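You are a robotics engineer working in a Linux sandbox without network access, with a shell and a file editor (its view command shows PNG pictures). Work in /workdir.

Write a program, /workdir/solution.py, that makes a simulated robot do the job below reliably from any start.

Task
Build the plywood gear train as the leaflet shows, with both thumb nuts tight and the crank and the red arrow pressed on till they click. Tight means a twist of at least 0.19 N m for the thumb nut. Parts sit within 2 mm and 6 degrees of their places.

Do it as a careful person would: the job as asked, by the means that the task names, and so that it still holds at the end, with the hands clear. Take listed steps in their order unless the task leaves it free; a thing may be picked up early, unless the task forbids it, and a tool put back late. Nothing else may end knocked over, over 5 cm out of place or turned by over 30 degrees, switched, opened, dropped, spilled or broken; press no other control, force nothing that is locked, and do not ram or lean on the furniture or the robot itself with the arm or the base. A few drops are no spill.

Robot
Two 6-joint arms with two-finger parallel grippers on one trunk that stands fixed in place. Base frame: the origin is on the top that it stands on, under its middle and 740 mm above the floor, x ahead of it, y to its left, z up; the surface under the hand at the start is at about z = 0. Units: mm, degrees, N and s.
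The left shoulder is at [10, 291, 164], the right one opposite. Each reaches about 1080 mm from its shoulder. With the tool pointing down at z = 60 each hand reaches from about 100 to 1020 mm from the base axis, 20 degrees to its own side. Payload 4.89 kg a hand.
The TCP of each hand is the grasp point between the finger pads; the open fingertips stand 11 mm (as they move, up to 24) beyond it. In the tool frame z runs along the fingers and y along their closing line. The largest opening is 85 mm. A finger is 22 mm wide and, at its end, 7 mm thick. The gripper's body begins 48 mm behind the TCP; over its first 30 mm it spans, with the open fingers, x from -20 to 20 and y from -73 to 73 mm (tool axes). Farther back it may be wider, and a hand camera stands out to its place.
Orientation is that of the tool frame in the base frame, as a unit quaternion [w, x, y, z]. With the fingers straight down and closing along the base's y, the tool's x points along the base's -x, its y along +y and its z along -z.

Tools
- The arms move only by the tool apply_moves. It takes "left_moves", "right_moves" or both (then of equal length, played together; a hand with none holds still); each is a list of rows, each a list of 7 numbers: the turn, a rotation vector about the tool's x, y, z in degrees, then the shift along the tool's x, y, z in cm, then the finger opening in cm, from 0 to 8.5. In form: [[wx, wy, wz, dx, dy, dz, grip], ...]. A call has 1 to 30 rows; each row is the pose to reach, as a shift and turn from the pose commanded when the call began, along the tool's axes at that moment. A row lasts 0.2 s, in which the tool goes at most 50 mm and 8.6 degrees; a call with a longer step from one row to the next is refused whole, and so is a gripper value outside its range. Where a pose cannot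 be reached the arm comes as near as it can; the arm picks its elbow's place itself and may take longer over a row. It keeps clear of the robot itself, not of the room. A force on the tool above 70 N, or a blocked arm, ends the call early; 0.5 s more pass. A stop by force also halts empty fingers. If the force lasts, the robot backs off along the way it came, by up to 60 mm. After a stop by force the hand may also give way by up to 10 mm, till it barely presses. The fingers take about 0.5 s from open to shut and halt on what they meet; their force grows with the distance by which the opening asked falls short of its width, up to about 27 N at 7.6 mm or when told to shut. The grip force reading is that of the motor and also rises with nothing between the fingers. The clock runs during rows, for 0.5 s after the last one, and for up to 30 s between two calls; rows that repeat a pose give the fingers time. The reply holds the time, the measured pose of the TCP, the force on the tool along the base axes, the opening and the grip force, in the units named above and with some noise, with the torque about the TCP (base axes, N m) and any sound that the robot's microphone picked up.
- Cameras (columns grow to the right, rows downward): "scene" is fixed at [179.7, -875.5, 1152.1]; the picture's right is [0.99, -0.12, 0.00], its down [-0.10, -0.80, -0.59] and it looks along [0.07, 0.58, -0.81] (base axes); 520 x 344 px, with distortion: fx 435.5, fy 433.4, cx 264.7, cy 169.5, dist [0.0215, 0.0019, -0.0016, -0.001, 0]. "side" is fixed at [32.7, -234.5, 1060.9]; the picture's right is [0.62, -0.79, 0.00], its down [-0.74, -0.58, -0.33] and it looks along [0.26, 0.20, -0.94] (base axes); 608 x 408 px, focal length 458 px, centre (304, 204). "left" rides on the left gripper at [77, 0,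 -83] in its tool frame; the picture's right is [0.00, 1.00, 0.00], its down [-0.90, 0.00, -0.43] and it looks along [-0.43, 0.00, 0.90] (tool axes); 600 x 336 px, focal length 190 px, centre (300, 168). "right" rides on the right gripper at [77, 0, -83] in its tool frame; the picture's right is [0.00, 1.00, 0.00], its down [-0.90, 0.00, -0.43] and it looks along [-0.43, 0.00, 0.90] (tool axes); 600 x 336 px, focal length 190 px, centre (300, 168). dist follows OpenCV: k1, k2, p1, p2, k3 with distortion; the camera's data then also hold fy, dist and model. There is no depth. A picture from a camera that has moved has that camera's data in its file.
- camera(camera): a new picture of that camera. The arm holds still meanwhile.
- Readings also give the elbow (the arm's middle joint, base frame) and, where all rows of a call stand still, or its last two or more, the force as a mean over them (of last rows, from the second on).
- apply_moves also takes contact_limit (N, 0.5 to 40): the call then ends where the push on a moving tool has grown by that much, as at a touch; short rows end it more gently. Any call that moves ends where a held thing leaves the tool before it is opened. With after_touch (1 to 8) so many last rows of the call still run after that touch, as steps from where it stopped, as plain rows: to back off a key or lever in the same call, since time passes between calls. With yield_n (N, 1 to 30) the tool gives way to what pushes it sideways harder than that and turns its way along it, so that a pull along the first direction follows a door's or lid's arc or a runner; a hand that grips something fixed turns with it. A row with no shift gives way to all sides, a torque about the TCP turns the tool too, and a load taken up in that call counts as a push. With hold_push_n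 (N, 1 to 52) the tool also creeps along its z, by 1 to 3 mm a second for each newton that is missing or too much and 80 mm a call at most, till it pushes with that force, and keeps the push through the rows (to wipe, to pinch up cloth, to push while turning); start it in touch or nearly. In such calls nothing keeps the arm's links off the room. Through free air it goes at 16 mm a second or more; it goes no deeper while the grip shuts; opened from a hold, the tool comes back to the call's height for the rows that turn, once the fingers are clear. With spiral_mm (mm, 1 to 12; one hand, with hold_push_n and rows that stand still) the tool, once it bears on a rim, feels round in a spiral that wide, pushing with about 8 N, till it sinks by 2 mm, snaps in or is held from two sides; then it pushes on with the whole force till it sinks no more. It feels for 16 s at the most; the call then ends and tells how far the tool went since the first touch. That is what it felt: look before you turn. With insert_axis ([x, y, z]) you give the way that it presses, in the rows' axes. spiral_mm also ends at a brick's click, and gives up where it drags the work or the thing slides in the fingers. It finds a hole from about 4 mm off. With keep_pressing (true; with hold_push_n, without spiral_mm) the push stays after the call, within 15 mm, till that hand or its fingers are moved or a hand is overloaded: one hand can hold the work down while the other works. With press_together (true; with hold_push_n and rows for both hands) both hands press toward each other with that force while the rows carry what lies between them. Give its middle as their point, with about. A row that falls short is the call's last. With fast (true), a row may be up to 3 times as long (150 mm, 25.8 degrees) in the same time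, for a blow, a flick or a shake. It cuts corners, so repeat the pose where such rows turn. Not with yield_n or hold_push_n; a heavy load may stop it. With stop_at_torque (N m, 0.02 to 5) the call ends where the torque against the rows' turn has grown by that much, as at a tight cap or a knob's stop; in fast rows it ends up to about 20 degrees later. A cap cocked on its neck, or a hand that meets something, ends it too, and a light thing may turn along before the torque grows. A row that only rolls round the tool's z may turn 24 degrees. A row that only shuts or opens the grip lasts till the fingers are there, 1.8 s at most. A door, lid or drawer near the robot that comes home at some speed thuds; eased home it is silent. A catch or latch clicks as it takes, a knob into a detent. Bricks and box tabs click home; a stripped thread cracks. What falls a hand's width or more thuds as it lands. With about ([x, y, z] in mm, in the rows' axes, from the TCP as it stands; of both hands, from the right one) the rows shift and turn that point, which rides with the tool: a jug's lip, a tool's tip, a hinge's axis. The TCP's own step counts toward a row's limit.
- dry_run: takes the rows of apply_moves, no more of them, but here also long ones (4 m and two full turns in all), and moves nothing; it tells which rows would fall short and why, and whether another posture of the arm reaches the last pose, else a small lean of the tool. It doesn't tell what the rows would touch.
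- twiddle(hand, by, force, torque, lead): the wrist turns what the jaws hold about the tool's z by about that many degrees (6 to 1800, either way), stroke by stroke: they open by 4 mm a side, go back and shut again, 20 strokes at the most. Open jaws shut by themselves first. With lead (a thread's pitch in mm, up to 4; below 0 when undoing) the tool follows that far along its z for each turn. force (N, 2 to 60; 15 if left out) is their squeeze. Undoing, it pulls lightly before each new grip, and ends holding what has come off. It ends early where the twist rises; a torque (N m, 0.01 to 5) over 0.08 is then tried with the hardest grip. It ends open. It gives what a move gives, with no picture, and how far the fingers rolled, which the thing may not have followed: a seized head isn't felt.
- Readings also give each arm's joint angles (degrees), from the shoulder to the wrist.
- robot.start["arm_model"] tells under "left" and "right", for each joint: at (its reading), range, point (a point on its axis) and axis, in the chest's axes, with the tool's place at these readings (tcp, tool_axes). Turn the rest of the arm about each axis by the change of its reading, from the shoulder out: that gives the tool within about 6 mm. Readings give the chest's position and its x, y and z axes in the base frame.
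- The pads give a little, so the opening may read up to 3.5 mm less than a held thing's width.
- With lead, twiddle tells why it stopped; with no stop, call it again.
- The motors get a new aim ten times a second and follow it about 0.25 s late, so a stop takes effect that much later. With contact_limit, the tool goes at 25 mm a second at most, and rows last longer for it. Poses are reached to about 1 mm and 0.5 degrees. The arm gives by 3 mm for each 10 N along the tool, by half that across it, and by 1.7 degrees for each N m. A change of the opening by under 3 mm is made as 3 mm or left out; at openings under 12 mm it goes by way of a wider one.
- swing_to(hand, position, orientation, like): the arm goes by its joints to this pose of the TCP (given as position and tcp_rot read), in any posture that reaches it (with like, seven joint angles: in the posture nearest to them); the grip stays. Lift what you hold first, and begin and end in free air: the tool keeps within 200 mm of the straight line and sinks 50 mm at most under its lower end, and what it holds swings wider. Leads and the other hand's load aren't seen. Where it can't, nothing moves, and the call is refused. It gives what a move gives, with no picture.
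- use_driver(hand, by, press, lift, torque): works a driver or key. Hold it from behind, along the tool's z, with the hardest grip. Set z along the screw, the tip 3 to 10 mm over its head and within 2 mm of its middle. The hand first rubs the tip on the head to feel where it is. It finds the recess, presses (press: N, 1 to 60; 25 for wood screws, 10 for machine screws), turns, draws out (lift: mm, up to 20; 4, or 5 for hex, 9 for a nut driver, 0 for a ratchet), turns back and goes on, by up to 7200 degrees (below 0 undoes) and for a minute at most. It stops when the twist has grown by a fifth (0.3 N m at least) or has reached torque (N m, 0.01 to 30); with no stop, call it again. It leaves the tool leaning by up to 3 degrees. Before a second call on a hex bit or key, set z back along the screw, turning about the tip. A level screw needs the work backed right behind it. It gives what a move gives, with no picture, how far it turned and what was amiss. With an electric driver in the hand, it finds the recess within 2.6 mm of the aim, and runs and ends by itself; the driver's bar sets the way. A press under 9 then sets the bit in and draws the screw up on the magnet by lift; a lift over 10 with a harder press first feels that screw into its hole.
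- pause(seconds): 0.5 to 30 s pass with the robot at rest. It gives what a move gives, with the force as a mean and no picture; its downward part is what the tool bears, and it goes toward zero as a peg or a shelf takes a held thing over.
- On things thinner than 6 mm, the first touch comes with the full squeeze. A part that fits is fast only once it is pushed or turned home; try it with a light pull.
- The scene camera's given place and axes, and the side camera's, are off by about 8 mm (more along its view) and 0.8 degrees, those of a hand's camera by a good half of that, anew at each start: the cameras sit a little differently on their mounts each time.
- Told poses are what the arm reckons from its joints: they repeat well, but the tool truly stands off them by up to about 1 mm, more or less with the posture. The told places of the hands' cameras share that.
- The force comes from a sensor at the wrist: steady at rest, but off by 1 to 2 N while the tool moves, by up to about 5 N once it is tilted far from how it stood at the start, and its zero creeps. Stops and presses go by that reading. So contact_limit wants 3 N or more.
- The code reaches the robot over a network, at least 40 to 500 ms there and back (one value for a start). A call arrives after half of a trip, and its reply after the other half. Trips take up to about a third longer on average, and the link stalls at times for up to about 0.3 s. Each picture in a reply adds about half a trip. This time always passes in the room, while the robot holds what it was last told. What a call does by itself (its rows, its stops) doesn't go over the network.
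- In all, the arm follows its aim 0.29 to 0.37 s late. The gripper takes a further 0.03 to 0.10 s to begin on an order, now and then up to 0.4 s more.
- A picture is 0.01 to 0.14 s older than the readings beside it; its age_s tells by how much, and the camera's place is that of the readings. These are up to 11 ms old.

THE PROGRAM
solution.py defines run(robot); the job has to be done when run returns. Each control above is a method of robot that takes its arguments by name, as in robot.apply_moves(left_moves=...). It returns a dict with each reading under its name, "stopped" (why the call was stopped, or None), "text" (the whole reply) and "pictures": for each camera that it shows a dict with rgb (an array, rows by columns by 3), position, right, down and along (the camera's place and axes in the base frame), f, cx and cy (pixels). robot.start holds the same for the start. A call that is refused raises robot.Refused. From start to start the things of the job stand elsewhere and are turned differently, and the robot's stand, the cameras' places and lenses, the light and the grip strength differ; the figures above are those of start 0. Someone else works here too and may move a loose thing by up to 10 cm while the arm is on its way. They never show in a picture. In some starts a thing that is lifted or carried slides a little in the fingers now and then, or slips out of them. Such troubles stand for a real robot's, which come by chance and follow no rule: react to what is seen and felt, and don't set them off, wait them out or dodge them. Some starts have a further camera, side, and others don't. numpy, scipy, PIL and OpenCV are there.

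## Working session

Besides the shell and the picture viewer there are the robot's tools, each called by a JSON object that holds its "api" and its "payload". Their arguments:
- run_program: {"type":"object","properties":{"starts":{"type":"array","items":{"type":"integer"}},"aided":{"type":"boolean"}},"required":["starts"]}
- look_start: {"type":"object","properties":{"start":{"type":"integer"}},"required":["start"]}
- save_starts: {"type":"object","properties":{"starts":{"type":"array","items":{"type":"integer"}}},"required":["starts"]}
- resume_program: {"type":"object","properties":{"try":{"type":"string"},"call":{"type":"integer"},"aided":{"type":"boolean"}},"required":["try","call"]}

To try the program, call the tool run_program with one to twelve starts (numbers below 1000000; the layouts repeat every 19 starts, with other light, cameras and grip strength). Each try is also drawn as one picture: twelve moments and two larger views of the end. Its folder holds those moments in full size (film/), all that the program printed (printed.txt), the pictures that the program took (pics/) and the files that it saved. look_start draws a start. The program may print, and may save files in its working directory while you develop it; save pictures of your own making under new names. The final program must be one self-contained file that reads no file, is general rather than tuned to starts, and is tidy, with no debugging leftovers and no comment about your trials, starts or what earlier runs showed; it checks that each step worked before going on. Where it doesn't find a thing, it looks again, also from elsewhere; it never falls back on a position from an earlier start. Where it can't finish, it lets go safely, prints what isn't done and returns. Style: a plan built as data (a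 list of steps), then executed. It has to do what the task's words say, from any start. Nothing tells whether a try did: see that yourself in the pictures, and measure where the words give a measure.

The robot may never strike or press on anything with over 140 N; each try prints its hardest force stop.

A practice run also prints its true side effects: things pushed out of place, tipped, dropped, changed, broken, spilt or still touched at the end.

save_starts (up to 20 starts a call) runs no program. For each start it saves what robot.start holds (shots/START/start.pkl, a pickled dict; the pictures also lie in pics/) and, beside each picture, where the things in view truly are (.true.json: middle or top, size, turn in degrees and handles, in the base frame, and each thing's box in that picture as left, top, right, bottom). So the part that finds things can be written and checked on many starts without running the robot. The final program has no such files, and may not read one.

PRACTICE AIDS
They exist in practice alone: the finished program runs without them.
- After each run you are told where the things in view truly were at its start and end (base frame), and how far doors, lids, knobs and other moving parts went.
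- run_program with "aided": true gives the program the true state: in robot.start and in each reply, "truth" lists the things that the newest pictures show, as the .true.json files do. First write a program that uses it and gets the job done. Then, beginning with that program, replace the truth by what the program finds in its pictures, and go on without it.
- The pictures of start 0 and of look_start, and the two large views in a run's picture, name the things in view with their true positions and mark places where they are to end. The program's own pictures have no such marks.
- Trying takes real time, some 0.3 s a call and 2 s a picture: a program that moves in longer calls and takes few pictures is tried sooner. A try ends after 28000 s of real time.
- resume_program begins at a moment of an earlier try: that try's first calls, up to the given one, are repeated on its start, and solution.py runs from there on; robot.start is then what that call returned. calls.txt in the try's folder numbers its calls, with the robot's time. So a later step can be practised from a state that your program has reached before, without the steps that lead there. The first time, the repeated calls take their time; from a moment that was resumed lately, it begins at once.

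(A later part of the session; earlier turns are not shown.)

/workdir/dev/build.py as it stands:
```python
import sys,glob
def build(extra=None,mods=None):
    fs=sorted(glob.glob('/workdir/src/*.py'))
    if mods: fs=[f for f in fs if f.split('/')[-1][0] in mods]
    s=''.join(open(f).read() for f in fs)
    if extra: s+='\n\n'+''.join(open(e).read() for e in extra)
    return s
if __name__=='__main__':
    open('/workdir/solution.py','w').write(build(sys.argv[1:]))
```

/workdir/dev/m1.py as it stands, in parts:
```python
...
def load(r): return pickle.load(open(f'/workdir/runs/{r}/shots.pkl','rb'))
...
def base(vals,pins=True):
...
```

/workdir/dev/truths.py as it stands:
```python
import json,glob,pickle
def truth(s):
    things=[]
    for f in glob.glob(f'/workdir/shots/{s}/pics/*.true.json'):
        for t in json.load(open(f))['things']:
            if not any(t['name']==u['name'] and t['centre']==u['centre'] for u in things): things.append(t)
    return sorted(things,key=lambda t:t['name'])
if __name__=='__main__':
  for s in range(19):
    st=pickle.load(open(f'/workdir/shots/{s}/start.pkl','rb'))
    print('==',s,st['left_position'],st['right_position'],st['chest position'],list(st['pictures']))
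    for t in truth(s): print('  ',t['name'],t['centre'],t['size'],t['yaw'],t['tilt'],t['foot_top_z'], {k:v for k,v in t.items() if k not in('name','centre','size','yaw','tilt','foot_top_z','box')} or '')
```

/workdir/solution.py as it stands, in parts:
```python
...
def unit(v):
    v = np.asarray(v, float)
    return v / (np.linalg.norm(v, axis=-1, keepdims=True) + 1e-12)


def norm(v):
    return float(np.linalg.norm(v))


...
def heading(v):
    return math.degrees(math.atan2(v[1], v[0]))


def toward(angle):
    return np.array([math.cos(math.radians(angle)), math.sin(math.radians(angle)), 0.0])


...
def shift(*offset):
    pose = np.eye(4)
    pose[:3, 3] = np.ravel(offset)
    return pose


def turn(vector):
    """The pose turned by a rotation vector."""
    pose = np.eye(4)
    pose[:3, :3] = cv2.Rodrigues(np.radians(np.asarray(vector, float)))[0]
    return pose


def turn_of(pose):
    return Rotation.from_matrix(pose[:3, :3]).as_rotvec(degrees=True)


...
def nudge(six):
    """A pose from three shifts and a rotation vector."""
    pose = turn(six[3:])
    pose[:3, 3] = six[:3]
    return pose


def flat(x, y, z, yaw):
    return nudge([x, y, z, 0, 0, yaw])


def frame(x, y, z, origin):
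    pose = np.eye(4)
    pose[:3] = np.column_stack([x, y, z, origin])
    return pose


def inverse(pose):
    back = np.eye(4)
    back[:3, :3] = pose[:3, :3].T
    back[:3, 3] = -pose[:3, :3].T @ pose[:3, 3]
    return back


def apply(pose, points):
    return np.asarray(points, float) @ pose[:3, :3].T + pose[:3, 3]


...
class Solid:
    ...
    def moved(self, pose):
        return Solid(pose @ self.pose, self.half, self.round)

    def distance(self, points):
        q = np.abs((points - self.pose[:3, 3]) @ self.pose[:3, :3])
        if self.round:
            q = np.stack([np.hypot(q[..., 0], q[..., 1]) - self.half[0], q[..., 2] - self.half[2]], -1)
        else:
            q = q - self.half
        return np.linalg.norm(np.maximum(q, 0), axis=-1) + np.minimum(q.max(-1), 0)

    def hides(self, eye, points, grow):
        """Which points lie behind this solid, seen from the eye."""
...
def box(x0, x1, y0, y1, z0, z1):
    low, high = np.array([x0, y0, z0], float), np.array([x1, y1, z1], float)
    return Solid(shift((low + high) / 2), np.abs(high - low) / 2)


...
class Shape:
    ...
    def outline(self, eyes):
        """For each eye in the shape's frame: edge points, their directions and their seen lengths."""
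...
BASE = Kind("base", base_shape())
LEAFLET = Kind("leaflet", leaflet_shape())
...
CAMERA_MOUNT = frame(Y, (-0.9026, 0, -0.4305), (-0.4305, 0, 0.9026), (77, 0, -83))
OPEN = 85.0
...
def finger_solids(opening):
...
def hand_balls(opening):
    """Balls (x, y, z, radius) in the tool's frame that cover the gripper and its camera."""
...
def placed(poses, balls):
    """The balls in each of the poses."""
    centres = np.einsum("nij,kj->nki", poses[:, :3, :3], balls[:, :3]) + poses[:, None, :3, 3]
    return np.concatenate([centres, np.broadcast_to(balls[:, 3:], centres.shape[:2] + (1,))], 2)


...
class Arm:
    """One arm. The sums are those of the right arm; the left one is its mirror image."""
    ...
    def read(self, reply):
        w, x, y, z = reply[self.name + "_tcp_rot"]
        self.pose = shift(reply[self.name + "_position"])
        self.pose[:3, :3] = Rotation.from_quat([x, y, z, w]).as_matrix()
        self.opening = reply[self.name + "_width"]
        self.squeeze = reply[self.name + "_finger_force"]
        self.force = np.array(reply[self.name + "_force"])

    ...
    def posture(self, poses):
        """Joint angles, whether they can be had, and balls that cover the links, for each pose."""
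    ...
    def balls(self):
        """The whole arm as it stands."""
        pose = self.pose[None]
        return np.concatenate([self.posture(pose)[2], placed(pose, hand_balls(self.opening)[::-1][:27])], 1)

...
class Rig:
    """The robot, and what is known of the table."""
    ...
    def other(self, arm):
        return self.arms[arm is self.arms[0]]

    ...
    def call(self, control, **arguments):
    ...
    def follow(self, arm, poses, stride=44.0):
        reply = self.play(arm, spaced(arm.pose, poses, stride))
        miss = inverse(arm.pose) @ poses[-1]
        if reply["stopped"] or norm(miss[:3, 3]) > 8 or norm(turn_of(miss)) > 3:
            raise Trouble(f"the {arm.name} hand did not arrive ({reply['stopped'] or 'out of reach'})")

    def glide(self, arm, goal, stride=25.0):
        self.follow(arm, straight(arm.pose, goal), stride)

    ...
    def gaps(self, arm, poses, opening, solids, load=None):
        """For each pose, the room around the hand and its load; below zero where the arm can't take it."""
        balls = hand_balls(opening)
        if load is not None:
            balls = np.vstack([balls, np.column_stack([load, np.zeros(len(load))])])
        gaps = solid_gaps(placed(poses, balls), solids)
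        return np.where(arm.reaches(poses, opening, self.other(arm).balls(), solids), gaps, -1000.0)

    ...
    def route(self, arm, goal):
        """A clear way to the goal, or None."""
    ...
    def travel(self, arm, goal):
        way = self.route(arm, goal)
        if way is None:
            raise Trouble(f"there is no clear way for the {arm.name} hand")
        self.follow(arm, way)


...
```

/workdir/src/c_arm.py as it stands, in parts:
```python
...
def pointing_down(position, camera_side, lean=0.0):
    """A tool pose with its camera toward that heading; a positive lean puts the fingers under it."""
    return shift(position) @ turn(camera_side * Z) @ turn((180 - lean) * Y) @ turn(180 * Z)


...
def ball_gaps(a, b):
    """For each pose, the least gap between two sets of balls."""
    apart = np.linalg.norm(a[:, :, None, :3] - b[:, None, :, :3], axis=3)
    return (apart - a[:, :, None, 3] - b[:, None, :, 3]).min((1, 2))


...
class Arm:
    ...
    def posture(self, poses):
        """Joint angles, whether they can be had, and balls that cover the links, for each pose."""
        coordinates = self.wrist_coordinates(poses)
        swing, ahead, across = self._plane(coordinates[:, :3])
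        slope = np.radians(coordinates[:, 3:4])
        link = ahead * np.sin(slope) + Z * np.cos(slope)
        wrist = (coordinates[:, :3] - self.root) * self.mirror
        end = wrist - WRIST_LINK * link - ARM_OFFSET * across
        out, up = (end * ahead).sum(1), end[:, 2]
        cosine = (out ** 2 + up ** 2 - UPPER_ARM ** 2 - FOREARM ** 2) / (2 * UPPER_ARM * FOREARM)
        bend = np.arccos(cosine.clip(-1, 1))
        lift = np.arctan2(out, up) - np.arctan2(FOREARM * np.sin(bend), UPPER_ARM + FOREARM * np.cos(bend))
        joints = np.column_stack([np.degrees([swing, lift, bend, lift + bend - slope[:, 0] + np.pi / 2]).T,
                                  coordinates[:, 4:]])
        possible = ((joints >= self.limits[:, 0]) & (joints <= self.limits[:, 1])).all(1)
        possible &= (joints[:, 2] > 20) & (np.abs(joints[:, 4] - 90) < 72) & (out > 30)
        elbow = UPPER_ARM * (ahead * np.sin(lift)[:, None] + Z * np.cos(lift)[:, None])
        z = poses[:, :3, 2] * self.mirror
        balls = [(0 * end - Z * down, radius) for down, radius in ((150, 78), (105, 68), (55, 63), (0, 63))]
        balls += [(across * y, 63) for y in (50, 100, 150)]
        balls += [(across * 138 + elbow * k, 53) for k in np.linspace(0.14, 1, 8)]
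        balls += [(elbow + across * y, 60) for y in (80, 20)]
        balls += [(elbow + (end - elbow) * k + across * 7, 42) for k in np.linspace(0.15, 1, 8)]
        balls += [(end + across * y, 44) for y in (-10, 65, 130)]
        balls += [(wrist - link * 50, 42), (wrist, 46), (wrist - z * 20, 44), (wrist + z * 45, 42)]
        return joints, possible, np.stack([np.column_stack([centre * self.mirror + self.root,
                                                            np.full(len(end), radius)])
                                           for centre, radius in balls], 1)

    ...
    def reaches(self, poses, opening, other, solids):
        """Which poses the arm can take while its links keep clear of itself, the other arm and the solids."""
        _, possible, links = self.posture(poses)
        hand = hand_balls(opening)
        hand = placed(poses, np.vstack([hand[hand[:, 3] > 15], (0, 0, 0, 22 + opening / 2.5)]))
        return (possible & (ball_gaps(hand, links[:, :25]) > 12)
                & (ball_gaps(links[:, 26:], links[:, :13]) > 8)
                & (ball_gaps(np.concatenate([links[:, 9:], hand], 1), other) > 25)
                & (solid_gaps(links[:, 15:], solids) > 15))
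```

```bash
cd /workdir; cat > dev/d1.py <<'E'
import pickle,re,numpy as np,collections
exec(open('solution.py').read())
st=pickle.load(open('shots/0/start.pkl','rb')); arm=Arm('right',st)
D=pickle.load(open(f'runs/006_start0/dry.pkl','rb'))
rows=[]
for goal,g1,g2,text,n in D:
    j,possible,links=arm.posture(goal[None]); hand=hand_balls(40); hand=np.vstack([hand[hand[:,3]>15],(0,0,0,38)]); hb=placed(goal[None],hand)[0]; L=links[0]
    G=np.linalg.norm(hb[:,None,:3]-L[None,:25,:3],axis=2)-hb[:,None,3]-L[None,:25,3]
    a,b=np.unravel_index(G.argmin(),G.shape)
    m=re.search(r"meet the robot's body; short by ([\d.]+) mm and ([\d.]+)",text)
    st_='ok' if 'every row' in text else ('body '+m.group(1)+' '+m.group(2) if m else text[30:90])
    rows.append((round(g1),round(g2),a,b,st_,np.round(j[0]).astype(int).tolist(),round(goal[2,3])))
print(np.c_[np.arange(len(hand)),hand])
for r in sorted(rows):
    if (r[0]>22 and r[4]!='ok') or (r[0]<12 and r[4]=='ok'): print(*r)
E
python dev/d1.py
```

```text
[[   0.            0.          -40.          -49.65655335   25.        ]
 [   1.            0.          -52.          -78.           27.        ]
 [   2.            0.          -16.          -68.           25.        ]
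 [   3.            0.           40.          -49.65655335   25.        ]
 [   4.            0.           52.          -78.           27.        ]
 [   5.            0.           16.          -68.           25.        ]
 [   6.            0.            0.         -115.           50.        ]
 [   7.            0.            0.         -160.           46.        ]
 [   8.          -42.            0.         -104.           34.        ]
 [   9.           80.            0.         -101.           30.        ]
 [  10.           55.            0.         -122.           22.        ]
 [  11.            0.            0.            0.           38.        ]]
-6 74 11 0 ok [15, -12, 154, 104, 105, -19] 25
-5 48 9 5 ok [-39, -45, 158, 109, 93, -37] 60
0 83 11 0 ok [-56, -9, 153, 103, 104, 164] 25
1 73 9 5 ok [16, -15, 154, 105, 103, -18] 25
3 58 9 5 ok [-29, -23, 157, 113, 99, -23] 25
4 105 11 0 ok [-24, -2, 149, 103, 109, 162] 25
7 97 11 0 ok [-9, -18, 151, 96, 110, 155] 60
7 100 11 0 ok [27, -4, 150, 102, 104, 166] 25
8 84 9 4 ok [-23, -25, 153, 99, 108, -29] 60
8 92 9 4 ok [-47, -23, 151, 97, 105, -23] 60
8 92 9 5 ok [15, -26, 151, 101, 97, -16] 60
9 110 9 5 ok [-6, -52, 148, 88, 94, -27] 130
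9 111 9 24 ok [55, -25, 148, 96, 133, -53] 130
10 74 9 5 ok [-48, -32, 154, 111, 92, -10] 60
10 141 11 6 ok [-53, -32, 142, 79, 83, 11] 130
11 58 9 4 ok [-38, -39, 157, 110, 97, -42] 60
11 95 11 0 ok [-34, -5, 151, 107, 113, -25] 25
11 115 11 0 ok [28, -10, 147, 93, 107, 163] 60
24 141 9 24 ow 5 (row 5: joint 6 at its end (1 is at the shoulder); shor [69, -1, 143, 121, 125, -56] 60
25 46 11 0 ow 4, 5 (row 4: joint 6 at its end (1 is at the shoulder); s [85, -26, 159, 114, 125, -59] 60
26 92 9 24 body 44.0 108.0 [40, -21, 151, 123, 137, -79] 130
27 118 3 6 ow 4, 5 (row 4: joint 6 at its end (1 is at the shoulder); s [-5, -45, 147, 89, 80, -141] 130
27 132 11 4 body 3.0 0.0 [48, -35, 144, 85, 106, -32] 130
28 104 9 24 body 39.0 97.0 [38, -19, 149, 122, 135, -79] 130
29 83 4 5 ow 4, 5 (row 4: joint 6 at its end (1 is at the shoulder); s [50, -55, 153, 104, 102, -117] 130
29 111 1 6 body 8.0 1.0 [35, -47, 148, 94, 101, 122] 130
30 77 8 6 ow 4, 5 (row 4: joint 6 at its end (1 is at the shoulder); s [24, -32, 154, 102, 80, -153] 60
30 112 3 5 body 6.0 0.0 [49, -46, 148, 94, 103, -57] 130
31 42 9 5 body 4.0 0.0 [44, -35, 159, 130, 87, -26] 60
32 35 8 5 body 11.0 1.0 [34, -31, 160, 121, 93, 158] 25
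32 37 9 4 body 8.0 0.0 [-30, -27, 160, 126, 98, -47] 25
34 104 9 24 ow 5 (row 5: joint 6 at its end (1 is at the shoulder); shor [51, -20, 149, 125, 133, -83] 130
38 35 9 4 body 10.0 0.0 [-33, -26, 160, 131, 93, -42] 25
39 37 9 24 ow 4, 5 (row 4: joint 6 at its end (1 is at the shoulder); s [88, 5, 160, 162, 132, -86] 25
40 40 8 5 body 5.0 1.0 [-49, -28, 160, 120, 101, 140] 25
41 40 8 24 body 26.0 5.0 [81, 14, 160, 174, 138, 90] 25
41 73 8 24 body 22.0 4.0 [83, 1, 154, 138, 129, 115] 25
46 35 8 6 ow 4, 5 (row 4: joint 6 at its end (1 is at the shoulder); s [51, -40, 160, 126, 93, -147] 60
54 31 7 24 ow 4, 5 (row 4: joint 6 at its end (1 is at the shoulder); s [50, -6, 161, 165, 127, -107] 60
60 34 1 6 body 12.0 1.0 [-24, -27, 161, 130, 96, 122] 25
60 34 9 4 body 10.0 0.0 [-46, -25, 160, 134, 93, -59] 25
```

```bash
cd /workdir; python - <<'E'
s=open('src/c_arm.py').read()
s=s.replace("possible &= (joints[:, 2] > 20) & (np.abs(joints[:, 4] - 90) < 72) & (out > 30)","possible &= (np.abs(joints[:, 2] - 89) < 69) & (np.abs(joints[:, 4] - 90) < 38) & (out > 30)")
s=s.replace("(0, 0, 0, 22 + opening / 2.5)]))","(0, 0, 0, opening / 3 - 10)]))").replace("(ball_gaps(hand, links[:, :25]) > 12)","(ball_gaps(hand, links[:, :25]) > 30)").replace("links[:, :13]) > 8)","links[:, :13]) > 30)")
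open('src/c_arm.py','w').write(s)
E
python dev/build.py; cat > dev/d1.py <<'E'
import pickle,re,numpy as np,collections
exec(open('solution.py').read())
st=pickle.load(open('shots/0/start.pkl','rb')); arm=Arm('right',st)
D=pickle.load(open(f'runs/006_start0/dry.pkl','rb'))
far=np.array([[[5000,0,0,1.]]])
c=collections.Counter()
for goal,g1,g2,text,n in D:
    ok=arm.reaches(goal[None],40,far,[])[0]; r='ok' if 'every row' in text else 'body' if 'body' in text else 'joint'
    c[bool(ok),r]+=1
    if ok and r!='ok': print(round(g1),round(g2),np.round(arm.posture(goal[None])[0][0]),text[30:130])
print(c)
for R in(105,115,125,135,150,165,180,200,225,250):
  out=[]
  for az in (0,45):
   for side in(0,90,180,-90):
    best=None
    for lean in range(0,70,5):
      for dl in (0,-30,30,-60,60):
        # lean toward the foot, closing across
        g=shift(arm.root*[1,1,0]+R*toward(az)+25*Z)@turn(np.cross(Z,toward(az+dl))*lean)@pointing_down((0,0,0),az+dl+side+(8 if side==0 else 0))
        if arm.reaches(g[None],40,far,[])[0] and best is None: best=(lean,dl)
    out.append(best)
  print(R,out[:4])
E
python dev/d1.py; python - <<'E'
import pickle,cv2,numpy as np
ims=[]
for s in (0,4,6,14):
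    S=pickle.load(open(f'/workdir/runs/006_start{s}/shots.pkl','rb')); ims+=[S[0]['rgb'][...,::-1],S[3]['rgb'][...,::-1]]
cv2.imwrite('/workdir/v/a.png',np.vstack([np.hstack(ims[i:i+2]) for i in(0,2,4,6)]))
E
```

```text
-3 150 [-60. -20. 140.  74.  85.   5.] ow 5 (row 5: the arm would meet the robot's body; short by 10.0 mm and 1.0 degrees; no clear posture
5 102 [ 50. -11. 150.  97. 118. -28.] ow 5 (row 5: the arm would meet the robot's body; short by 9.0 mm and 1.0 degrees; no clear posture 
30 77 [  24.  -32.  154.  102.   80. -153.] ow 4, 5 (row 4: joint 6 at its end (1 is at the shoulder); short by 15.0 mm and 65.0 degrees; anothe
-2 91 [ 37.  -2. 152. 107. 117. -26.] ow 5 (row 5: the arm would meet the robot's body; short by 12.0 mm and 1.0 degrees; no clear posture
27 132 [ 48. -35. 144.  85. 106. -32.] ow 5 (row 5: the arm would meet the robot's body; short by 3.0 mm and 0.0 degrees; no clear posture 
13 112 [  3.  -9. 148.  96. 115. -25.] ow 5 (row 5: the arm would meet the robot's body; short by 3.0 mm and 0.0 degrees; no clear posture 
Counter({(False, 'body'): 101, (True, 'ok'): 82, (False, 'ok'): 50, (False, 'joint'): 21, (True, 'body'): 5, (True, 'joint'): 1})
105 [None, None, None, None]
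115 [(35, 0), (45, 0), (45, 30), (45, 0)]
125 [(35, 0), (40, 0), (40, 30), (35, 30)]
135 [(30, 0), (30, 0), (35, 30), (30, 0)]
150 [(25, 0), (25, 0), (30, 30), (25, 0)]
165 [(20, 0), (20, 0), (25, 30), (20, 0)]
180 [(20, 0), (20, 0), (20, 30), (20, 0)]
200 [(15, 0), (15, 0), (15, 0), (15, 0)]
225 [(10, 0), (10, 0), (10, 0), (10, 0)]
250 [(5, 0), (5, 0), (5, 0), (5, 0)]
```

View /workdir/v/a.png

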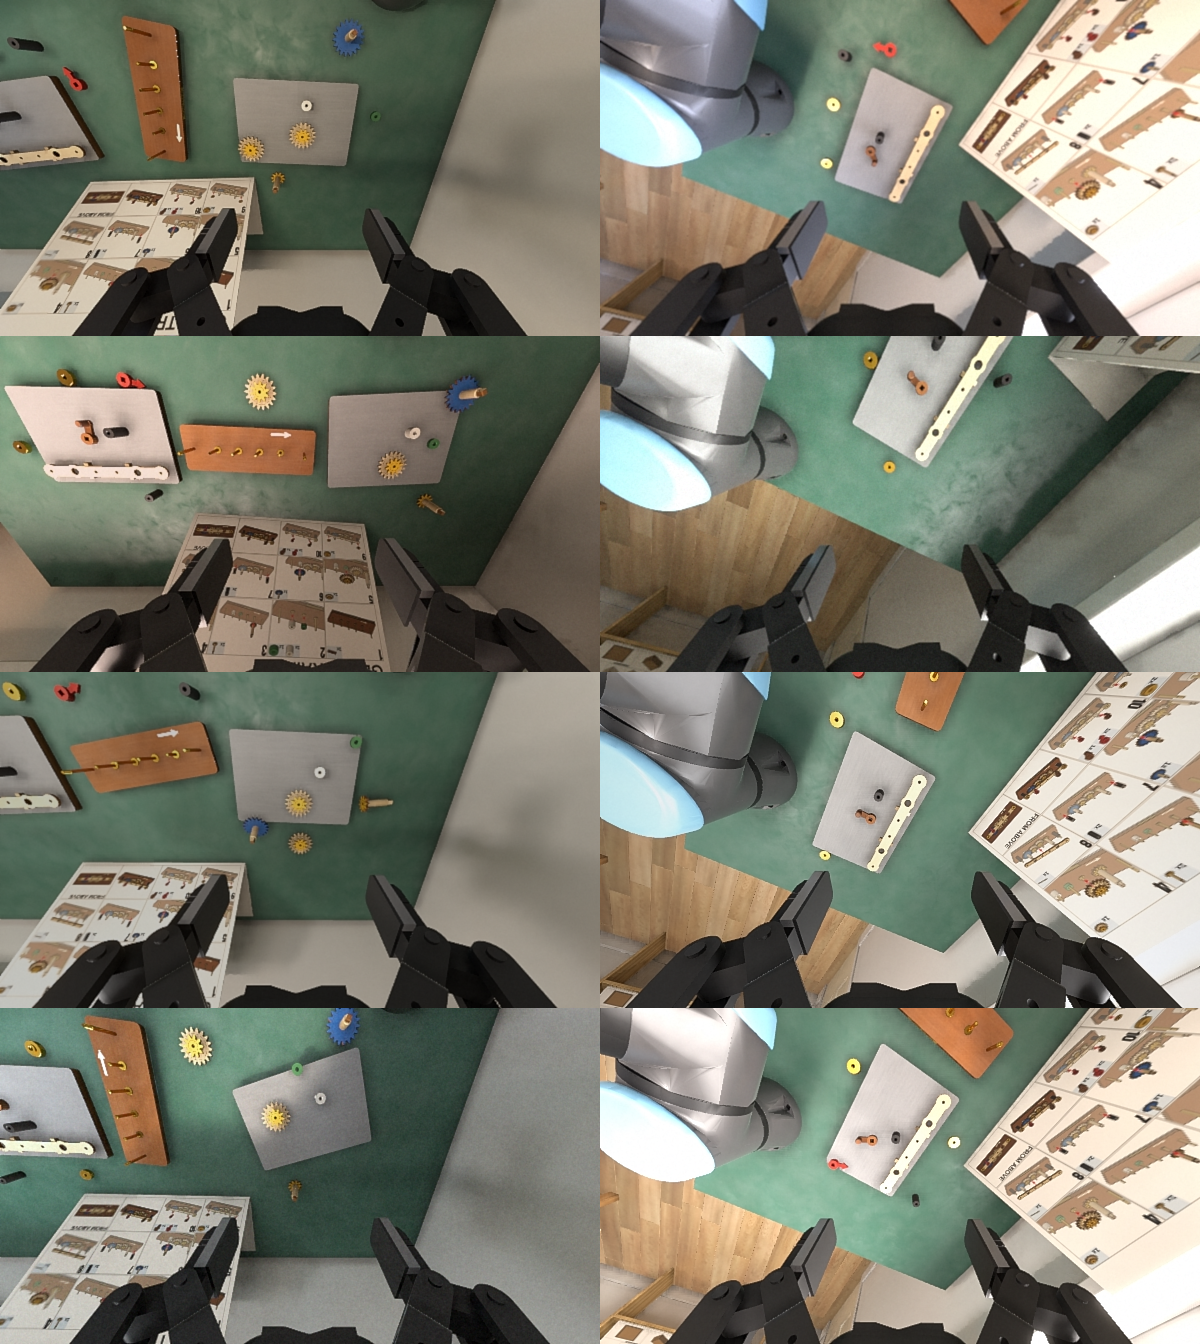

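```bash
cd /workdir; cat > src/d_vision.py <<'E'


# ----------------------------------------------------------------------------
# Seeing: shapes are laid over the hand cameras' pictures and moved till they fit.
# ----------------------------------------------------------------------------

FLAT = (30, 30, 0.3, 0.1, 0.1, 20)      # how far a fit may move a pose: x, y, z and the three turns
FREE = (30, 30, 10, 20, 20, 20)


def sample(image, pixels, mode=cv2.INTER_LINEAR):
    return cv2.remap(image, pixels.astype("f4"), None, mode, borderMode=cv2.BORDER_CONSTANT)


class View:
    """A picture from a hand's camera, with the parts of the robot that may be in it."""

    def __init__(self, picture, arm, other):
        told = frame(picture["right"], picture["down"], picture["along"], picture["position"])
        self.arm = arm
        self.tool = told @ inverse(CAMERA_MOUNT)
        self.tool[:3, 3] = arm.pose[:3, 3]
        self.fingers = [solid.moved(self.tool) for solid in finger_solids(arm.opening)]
        self.links = np.vstack([arm.balls()[0, :24], other.balls()[0]])
        self.rgb = np.asarray(picture["rgb"])
        self.size = np.array(self.rgb.shape[1::-1])
        self.f, self.centre = picture["f"], np.array([picture["cx"], picture["cy"]]) - 0.5
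        self.smooth = cv2.GaussianBlur(self.rgb.astype("f4"), (0, 0), 0.6)
        self.slopes = [cv2.Scharr(self.smooth, -1, dx, 1 - dx) / 32 for dx in (1, 0)]
        self.maps = {}

    @property
    def camera(self):
        return self.tool @ self.arm.mount

    def pixels(self, local):
        """Where points, given in the camera's frame, fall in the picture."""
        return local[..., :2] / np.maximum(local[..., 2:], 1e-3) * self.f + self.centre

    def project(self, points):
        return self.pixels(apply(inverse(self.camera), points))

    def ground(self, pixels, z):
        """Where the rays through the pixels reach that height."""
        camera = self.camera
        rays = np.concatenate([(pixels - self.centre) / self.f, np.ones(pixels.shape[:-1] + (1,))], -1)
        rays = rays @ camera[:3, :3].T
        return camera[:3, 3] + rays * ((z - camera[2, 3]) / np.minimum(rays[..., 2], -1e-3))[..., None]

    def sees(self, points, solids=(), grow=1.5):
        """Which points are in the picture and hidden neither by the robot nor by the solids."""
        eye, pixels = self.camera[:3, 3], self.project(points)
        seen = ((pixels > 2) & (pixels < self.size - 3)).all(1)
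        rays, toward_links = points - eye, self.links[:, :3] - eye
        along = np.clip(unit(rays) @ toward_links.T, 0, np.linalg.norm(rays, axis=1)[:, None])
        closest = (toward_links ** 2).sum(1) - 2 * along * (unit(rays) @ toward_links.T) + along ** 2
        seen &= (closest > self.links[:, 3] ** 2).all(1)
        for solid in self.fingers:
            seen &= ~solid.hides(eye, points, 1.5)
        for solid in solids:
            seen &= ~solid.hides(eye, points, grow)
        return seen

    def nearest_edges(self, pixels, normals, width):
        """How far along each normal the picture's nearest matching edge lies, and how clear it is."""
        steps = np.arange(-round(5 * width + 2), round(5 * width + 2) + 1) / 2
        lines = pixels[:, None] + steps[:, None] * normals[:, None]
        gx, gy = (sample(slope, lines, cv2.INTER_CUBIC) for slope in self.slopes)
        across = ((gx * normals[:, :1, None] + gy * normals[:, 1:, None]) ** 2).sum(2)
        strength = np.sqrt(across)
        peaks = (strength[:, 1:-1] >= strength[:, :-2]) & (strength[:, 1:-1] >= strength[:, 2:])
        clarity = strength / (strength + 12) * (across / ((gx ** 2 + gy ** 2).sum(2) + 1e-6)) ** 2
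        clarity = clarity[:, 1:-1] * peaks
        best, rows = (clarity * np.exp(-0.5 * (steps[1:-1] / width) ** 2)).argmax(1), np.arange(len(pixels))
        a, b, c = (strength[rows, best + k] for k in range(3))
        finer = 0.25 * (a - c) / np.minimum(a - 2 * b + c, -1e-6) * peaks[rows, best]
        return steps[best + 1] + finer, clarity[rows, best]

    def compare(self, kind, pose, solids, width):
        """The kind's seen edge points, how their places in the picture change as they move, their
        offsets from the picture's edges, and the trust in these."""
        camera = self.camera
        eye = apply(inverse(pose), camera[:3, 3])
        points, along, lengths = (column[0] for column in kind.shape.outline(eye[None]))
        seen = lengths > 0
        for solid in kind.shape.solids:
            seen &= ~solid.hides(eye, points, -0.7)
        points, along = apply(pose, points[seen]), along[seen] @ pose[:3, :3].T
        seen = self.sees(points, solids)
        if not seen.any():
            return np.zeros((0, 3)), np.zeros((0, 3)), np.zeros(0), np.zeros(0)
        points, along = points[seen], along[seen]
        local = apply(inverse(camera), points)
        pixels = self.pixels(local)
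        normals = unit(self.project(points + 0.1 * along) - pixels)[:, ::-1] * (1, -1)
        offsets, clarity = self.nearest_edges(pixels, normals, width)
        pulls = np.column_stack([normals, -(normals * local[:, :2]).sum(1) / local[:, 2]]) * self.f / local[:, 2:]
        return points, pulls @ camera[:3, :3].T, offsets, clarity / (1 + (offsets / (0.6 * width)) ** 2)


def leverage(axes, points, pulls):
    """How shifts along and turns about the axes move the points in the picture."""
    points, pulls = apply(inverse(axes), points), pulls @ axes[:3, :3]
    return np.hstack([pulls, np.radians(np.cross(points, pulls))])


def near(solids, place, reach):
    return [solid for solid in solids if solid.distance(place) < reach]


def fit(kind, start, views, solids=(), spread=FREE, widths=(3, 2, 1.5, 1, 1), axes=None):
    """Moves a pose till the kind's edges lie on the pictures'. Returns it with the share that do."""
    middle = apply(start, kind.middle)
    axes = shift(middle) if axes is None else axes
    solids = near(solids, middle, kind.radius + 90)
    stiffness = np.diag(1 / np.square(spread))
    change, pose = np.zeros(6), start
    for width in widths:
        points, pulls, offsets, trust = map(np.concatenate, zip(*(view.compare(kind, pose, solids, width)
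                                                                  for view in views)))
        if len(trust) < 10:
            return start, 0.0
        rows = leverage(shift(axes[:3, :3] @ change[:3]) @ axes, points, pulls)
        change += np.linalg.solve(rows.T * trust @ rows + stiffness, rows.T @ (trust * offsets) - stiffness @ change)
        pose = axes @ nudge(change) @ inverse(axes) @ start
    return pose, float(trust.mean())


def calibrate(arm, pose, views, solids):
    """Fits the base's pose together with the way that the arm's camera sits on its mount."""
    stiffness = np.diag(1 / np.square([30, 30, 20, 4, 4, 6, 0.5, 0.5, 0.5]))
    change, start = np.zeros(9), pose
    for width in (8, 8, 6, 5, 4, 3, 2, 1.5, 1, 1, 1):
        normal, right_side, support = stiffness.copy(), -stiffness @ change, []
        for view in views:
            points, pulls, offsets, trust = view.compare(BASE, pose, solids, width)
            rows = np.hstack([leverage(shift(pose[:3, 3]), points, pulls)[:, [0, 1, 5]],
                              -leverage(view.camera, points, pulls)])
            normal += rows.T * trust @ rows
            right_side += rows.T @ (trust * offsets)
            support.extend(trust)
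        change += np.linalg.solve(normal, right_side)
        pose = shift(*change[:2], 0) @ start @ turn(change[2] * Z)
        arm.mount = CAMERA_MOUNT @ nudge(change[3:])
    return pose, float(np.mean(support or [0]))


def left_edge(views):
    """Where the green mat ends on the left, at the wall."""
    ys = np.arange(450.0, 1000.0, 4)
    edges = []
    for view, x in itertools.product(views, range(150, 500, 50)):
        points = np.column_stack([np.full(len(ys), x), ys, 0 * ys])
        r, g, b = sample(view.smooth, view.project(points)[None])[0].T + 8
        green, seen = np.log(g / r), view.sees(points)
        step = np.r_[-np.ones(6), np.ones(6)]
        drop = np.convolve(green, step, "same") * (np.convolve(seen, np.abs(step), "same") == len(step))
        if drop.max() > 0.6:
            edges.append(ys[drop.argmax()])
    return float(np.median(edges)) if len(edges) > 2 else None
E
cat > dev/t2.py <<'E'
import sys,pickle,time
def viewpoint(rig,arm,target,distance,sides,leans=(0,10,-10,20,30),pixel=(0,-0.2)):
    poses=[]
    for lean in leans:
      for side in sides:
        p=pointing_down((0,0,0),side,lean); c=p@arm.mount
        poses.append(shift(np.array(target)-c[:3,3]-c[:3,:3]@unit([*pixel,1])*distance)@p)
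    poses=np.array(poses); g=rig.gaps(arm,poses,OPEN,rig.solids())
    for p,gap in zip(poses,g):
        if gap>20:
            way=rig.route(arm,p)
            if way is not None: return way
@dataclass(eq=False)
class Thing:
    kind: Kind
    pose: np.ndarray
    def solids(self): return [s.moved(self.pose) for s in self.kind.shape.solids]
def run(robot):
    sys.stdout=open('log.txt','w')
    rig=Rig(robot); shots=[]; truth={}
    def note(r):
        for t in (r.get('truth') or []):
            truth[t['name']]=t
    def shot(arm,tag):
        rig.call('pause',seconds=.5)
        r=robot.camera(camera=arm.name); note(r)
        p=dict(r['pictures'][arm.name]); p.update(cam=arm.name,tag=tag,tool=arm.pose.copy(),width=arm.opening,other=rig.other(arm).pose.copy())
        shots.append(p)
        T=frame(p['right'],p['down'],p['along'],p['position'])@inverse(CAMERA_MOUNT)
        print(tag,arm.name,np.round(arm.pose[:3,3]),'cam-tcp',np.round(T[:3,3]-arm.pose[:3,3],2),np.round(turn_of(inverse(arm.pose)@T),2))
        return View(p,arm,rig.other(arm))
    try:
      for arm in rig.arms:
        rig.glide(arm,shift(0,0,max(0,340-arm.pose[2,3]))@arm.pose,44)
      rig.walls=[box(400,800,-900,900,0,280)]
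      todo=list(rig.arms)
      for k in range(2):
        for arm in list(todo):
            way=rig.route(arm,pointing_down((330,250*arm.side,340),180))
            if way is not None: rig.follow(arm,way); todo.remove(arm)
      V=[shot(arm,'high') for arm in rig.arms]
      wall=left_edge(V); print('wall',wall)
      rig.walls=[box(-500,900,wall,wall+50,0,1500)]
      t=truth['gear train leaflet']; rig.things.append(Thing(LEAFLET,flat(*t['centre'][:2],0,t['yaw'])@shift(0,-96.5,0)))
      t=truth['gear train base']; base=Thing(BASE,flat(*t['centre'][:2],0,t['yaw'])); rig.things.append(base)
      homes={'left':pointing_down((330,min(wall-210,520),260),180+20),'right':pointing_down((300,-520,260),180-20)}
      for arm in rig.arms:
        rig.travel(rig.other(arm),homes[rig.other(arm).name])
        for side in(90,180,270,0):
            way=viewpoint(rig,arm,base.pose[:3,3]+20*Z,230,[side,side+20,side-20,side+40,side-40])
            if way is None: print('no view',side); continue
            rig.follow(arm,way); shot(arm,'base')
        mid=wall-690
        for x,y in((210,160),(400,160),(400,330),(400,500),(210,500),(210,330)):
            way=viewpoint(rig,arm,(x,mid+y*arm.side,10),280,[s*arm.side for s in ((-90,-60,-120,-30,-150,0,180) if x<300 else(-90,-120,180,-60))],(10,0,20,-10))
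            if way is None: print('no view',x,y); continue
            rig.follow(arm,way); shot(arm,'low')
    finally:
      pickle.dump(shots,open('shots.pkl','wb')); sys.stdout.flush()
E
python dev/build.py dev/t2.py; python - <<'E'
exec(open('/workdir/solution.py').read())
import pickle
for s in(0,4,5,6,7,14):
    st=pickle.load(open(f'shots/{s}/start.pkl','rb')); A={n:Arm(n,st) for n in('left','right')}
    V=[]
    for p in pickle.load(open(f'runs/006_start{s}/shots.pkl','rb'))[:2]:
        a=A[p['cam']]; o=A['left' if p['cam']=='right' else 'right']; a.pose=p['tool']; o.pose=p['other']; V.append(View(p,a,o))
    print(s,left_edge(V))
E
```

```text
0 590.0
4 798.0
5 792.0
6 594.0
7 646.0
14 598.0
```

```bash
cd /workdir; python - <<'E'
s=open('dev/t2.py').read()
s=s.replace("truth[t['name']]=t","truth[t['name']]=t; parts[t['name'],tuple(t['centre'][:2])]=t").replace("truth={}","truth={}; parts={}")
s=s.replace("""shot(arm,'low')
""","""shot(arm,'low')
        rig.walls.append(box(100,500,-700,700,0,60))
        for t in sorted(parts.values(),key=lambda t:t['centre'][1]):
            if any(k in t['name'] for k in('base','board','leaflet')) or (t['centre'][1]>mid)!=(arm.side>0): continue
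            az=heading(np.array(t['centre'])-arm.root)
            way=viewpoint(rig,arm,t['centre'],200,[az+a for a in(180,140,220,90,-90,40,-40)],(0,10,-10,20,-20,30,-30))
            if way is None: print('no view',t['name']); continue
            rig.follow(arm,way); shot(arm,t['name'])
        rig.walls.pop()
""").replace("pickle.dump(shots,open('shots.pkl','wb'));","pickle.dump(shots,open('shots.pkl','wb')); pickle.dump(parts,open('parts.pkl','wb'));")
open('dev/t2.py','w').write(s)
E
python dev/build.py dev/t2.py
cat > dev/fake.py <<'E'
# kinematic stand-in for the robot: no pictures, no contacts
import pickle,numpy as np,sys
from scipy.spatial.transform import Rotation as Rot
sys.path.insert(0,'/workdir/dev')
from truths import truth
class Fake:
    class Refused(Exception): pass
    def __init__(s,n):
        s.n=n; s.start=pickle.load(open(f'/workdir/shots/{n}/start.pkl','rb')); s.r=dict(s.start); s.rows=0
    def apply_moves(s,**k):
        for h in('left','right'):
            if h+'_moves' in k:
                rows=np.array(k[h+'_moves']); s.rows+=len(rows); prev=np.zeros(7)
                for r in rows:
                    assert np.linalg.norm(r[3:6]-prev[3:6])<=5.0 and np.degrees((Rot.from_rotvec(prev[:3],degrees=True).inv()*Rot.from_rotvec(r[:3],degrees=True)).magnitude())<=8.6,(r,prev); prev=r
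                q=s.r[h+'_tcp_rot']; R=Rot.from_quat([*q[1:],q[0]])
                s.r[h+'_position']=list(s.r[h+'_position']+R.apply(r[3:6]*10)); q=(R*Rot.from_rotvec(r[:3],degrees=True)).as_quat(); s.r[h+'_tcp_rot']=[q[3],*q[:3]]; s.r[h+'_width']=r[6]*10
        return s.r
    def pause(s,**k): return s.r
    def camera(s,camera):
        h=camera; q=s.r[h+'_tcp_rot']; R=Rot.from_quat([*q[1:],q[0]])
        p=dict(s.start['pictures'][h],position=s.r[h+'_position']+R.apply([77,0,-83]),right=R.apply([0,1,0]),down=R.apply([-.9026,0,-.4305]),along=R.apply([-.4305,0,.9026]))
        return {'pictures':{h:p},'truth':truth(s.n)}
E
cat > dev/f1.py <<'E'
import os,time
exec(open('/workdir/solution.py').read()); exec(open('/workdir/dev/fake.py').read())
os.makedirs('/tmp/w',exist_ok=True); os.chdir('/tmp/w'); out=sys.stdout
for n in range(19):
    left_edge=lambda V:[t for t in truth(n) if 'leaflet' in t['name']][0]['centre'][1]+680
    f=Fake(n); t=time.time()
    try: run(f)
    except Exception as e: print(n,'EXC',repr(e),file=out)
    print(n,f.rows,round(time.time()-t,1),[l.strip() for l in open('log.txt') if 'no view' in l],file=out)
E
python dev/f1.py
```

```text
0 343 0.9 []
1 376 0.9 []
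2 352 0.9 []
3 348 0.8 []
4 373 0.9 []
5 368 0.8 []
6 360 0.8 []
7 371 0.9 []
8 356 0.9 []
9 370 0.9 []
10 348 0.8 []
11 357 0.8 []
12 359 0.9 []
13 362 0.8 []
14 372 0.8 []
15 380 0.9 []
16 363 0.9 []
17 344 0.9 []
18 367 0.9 []
```

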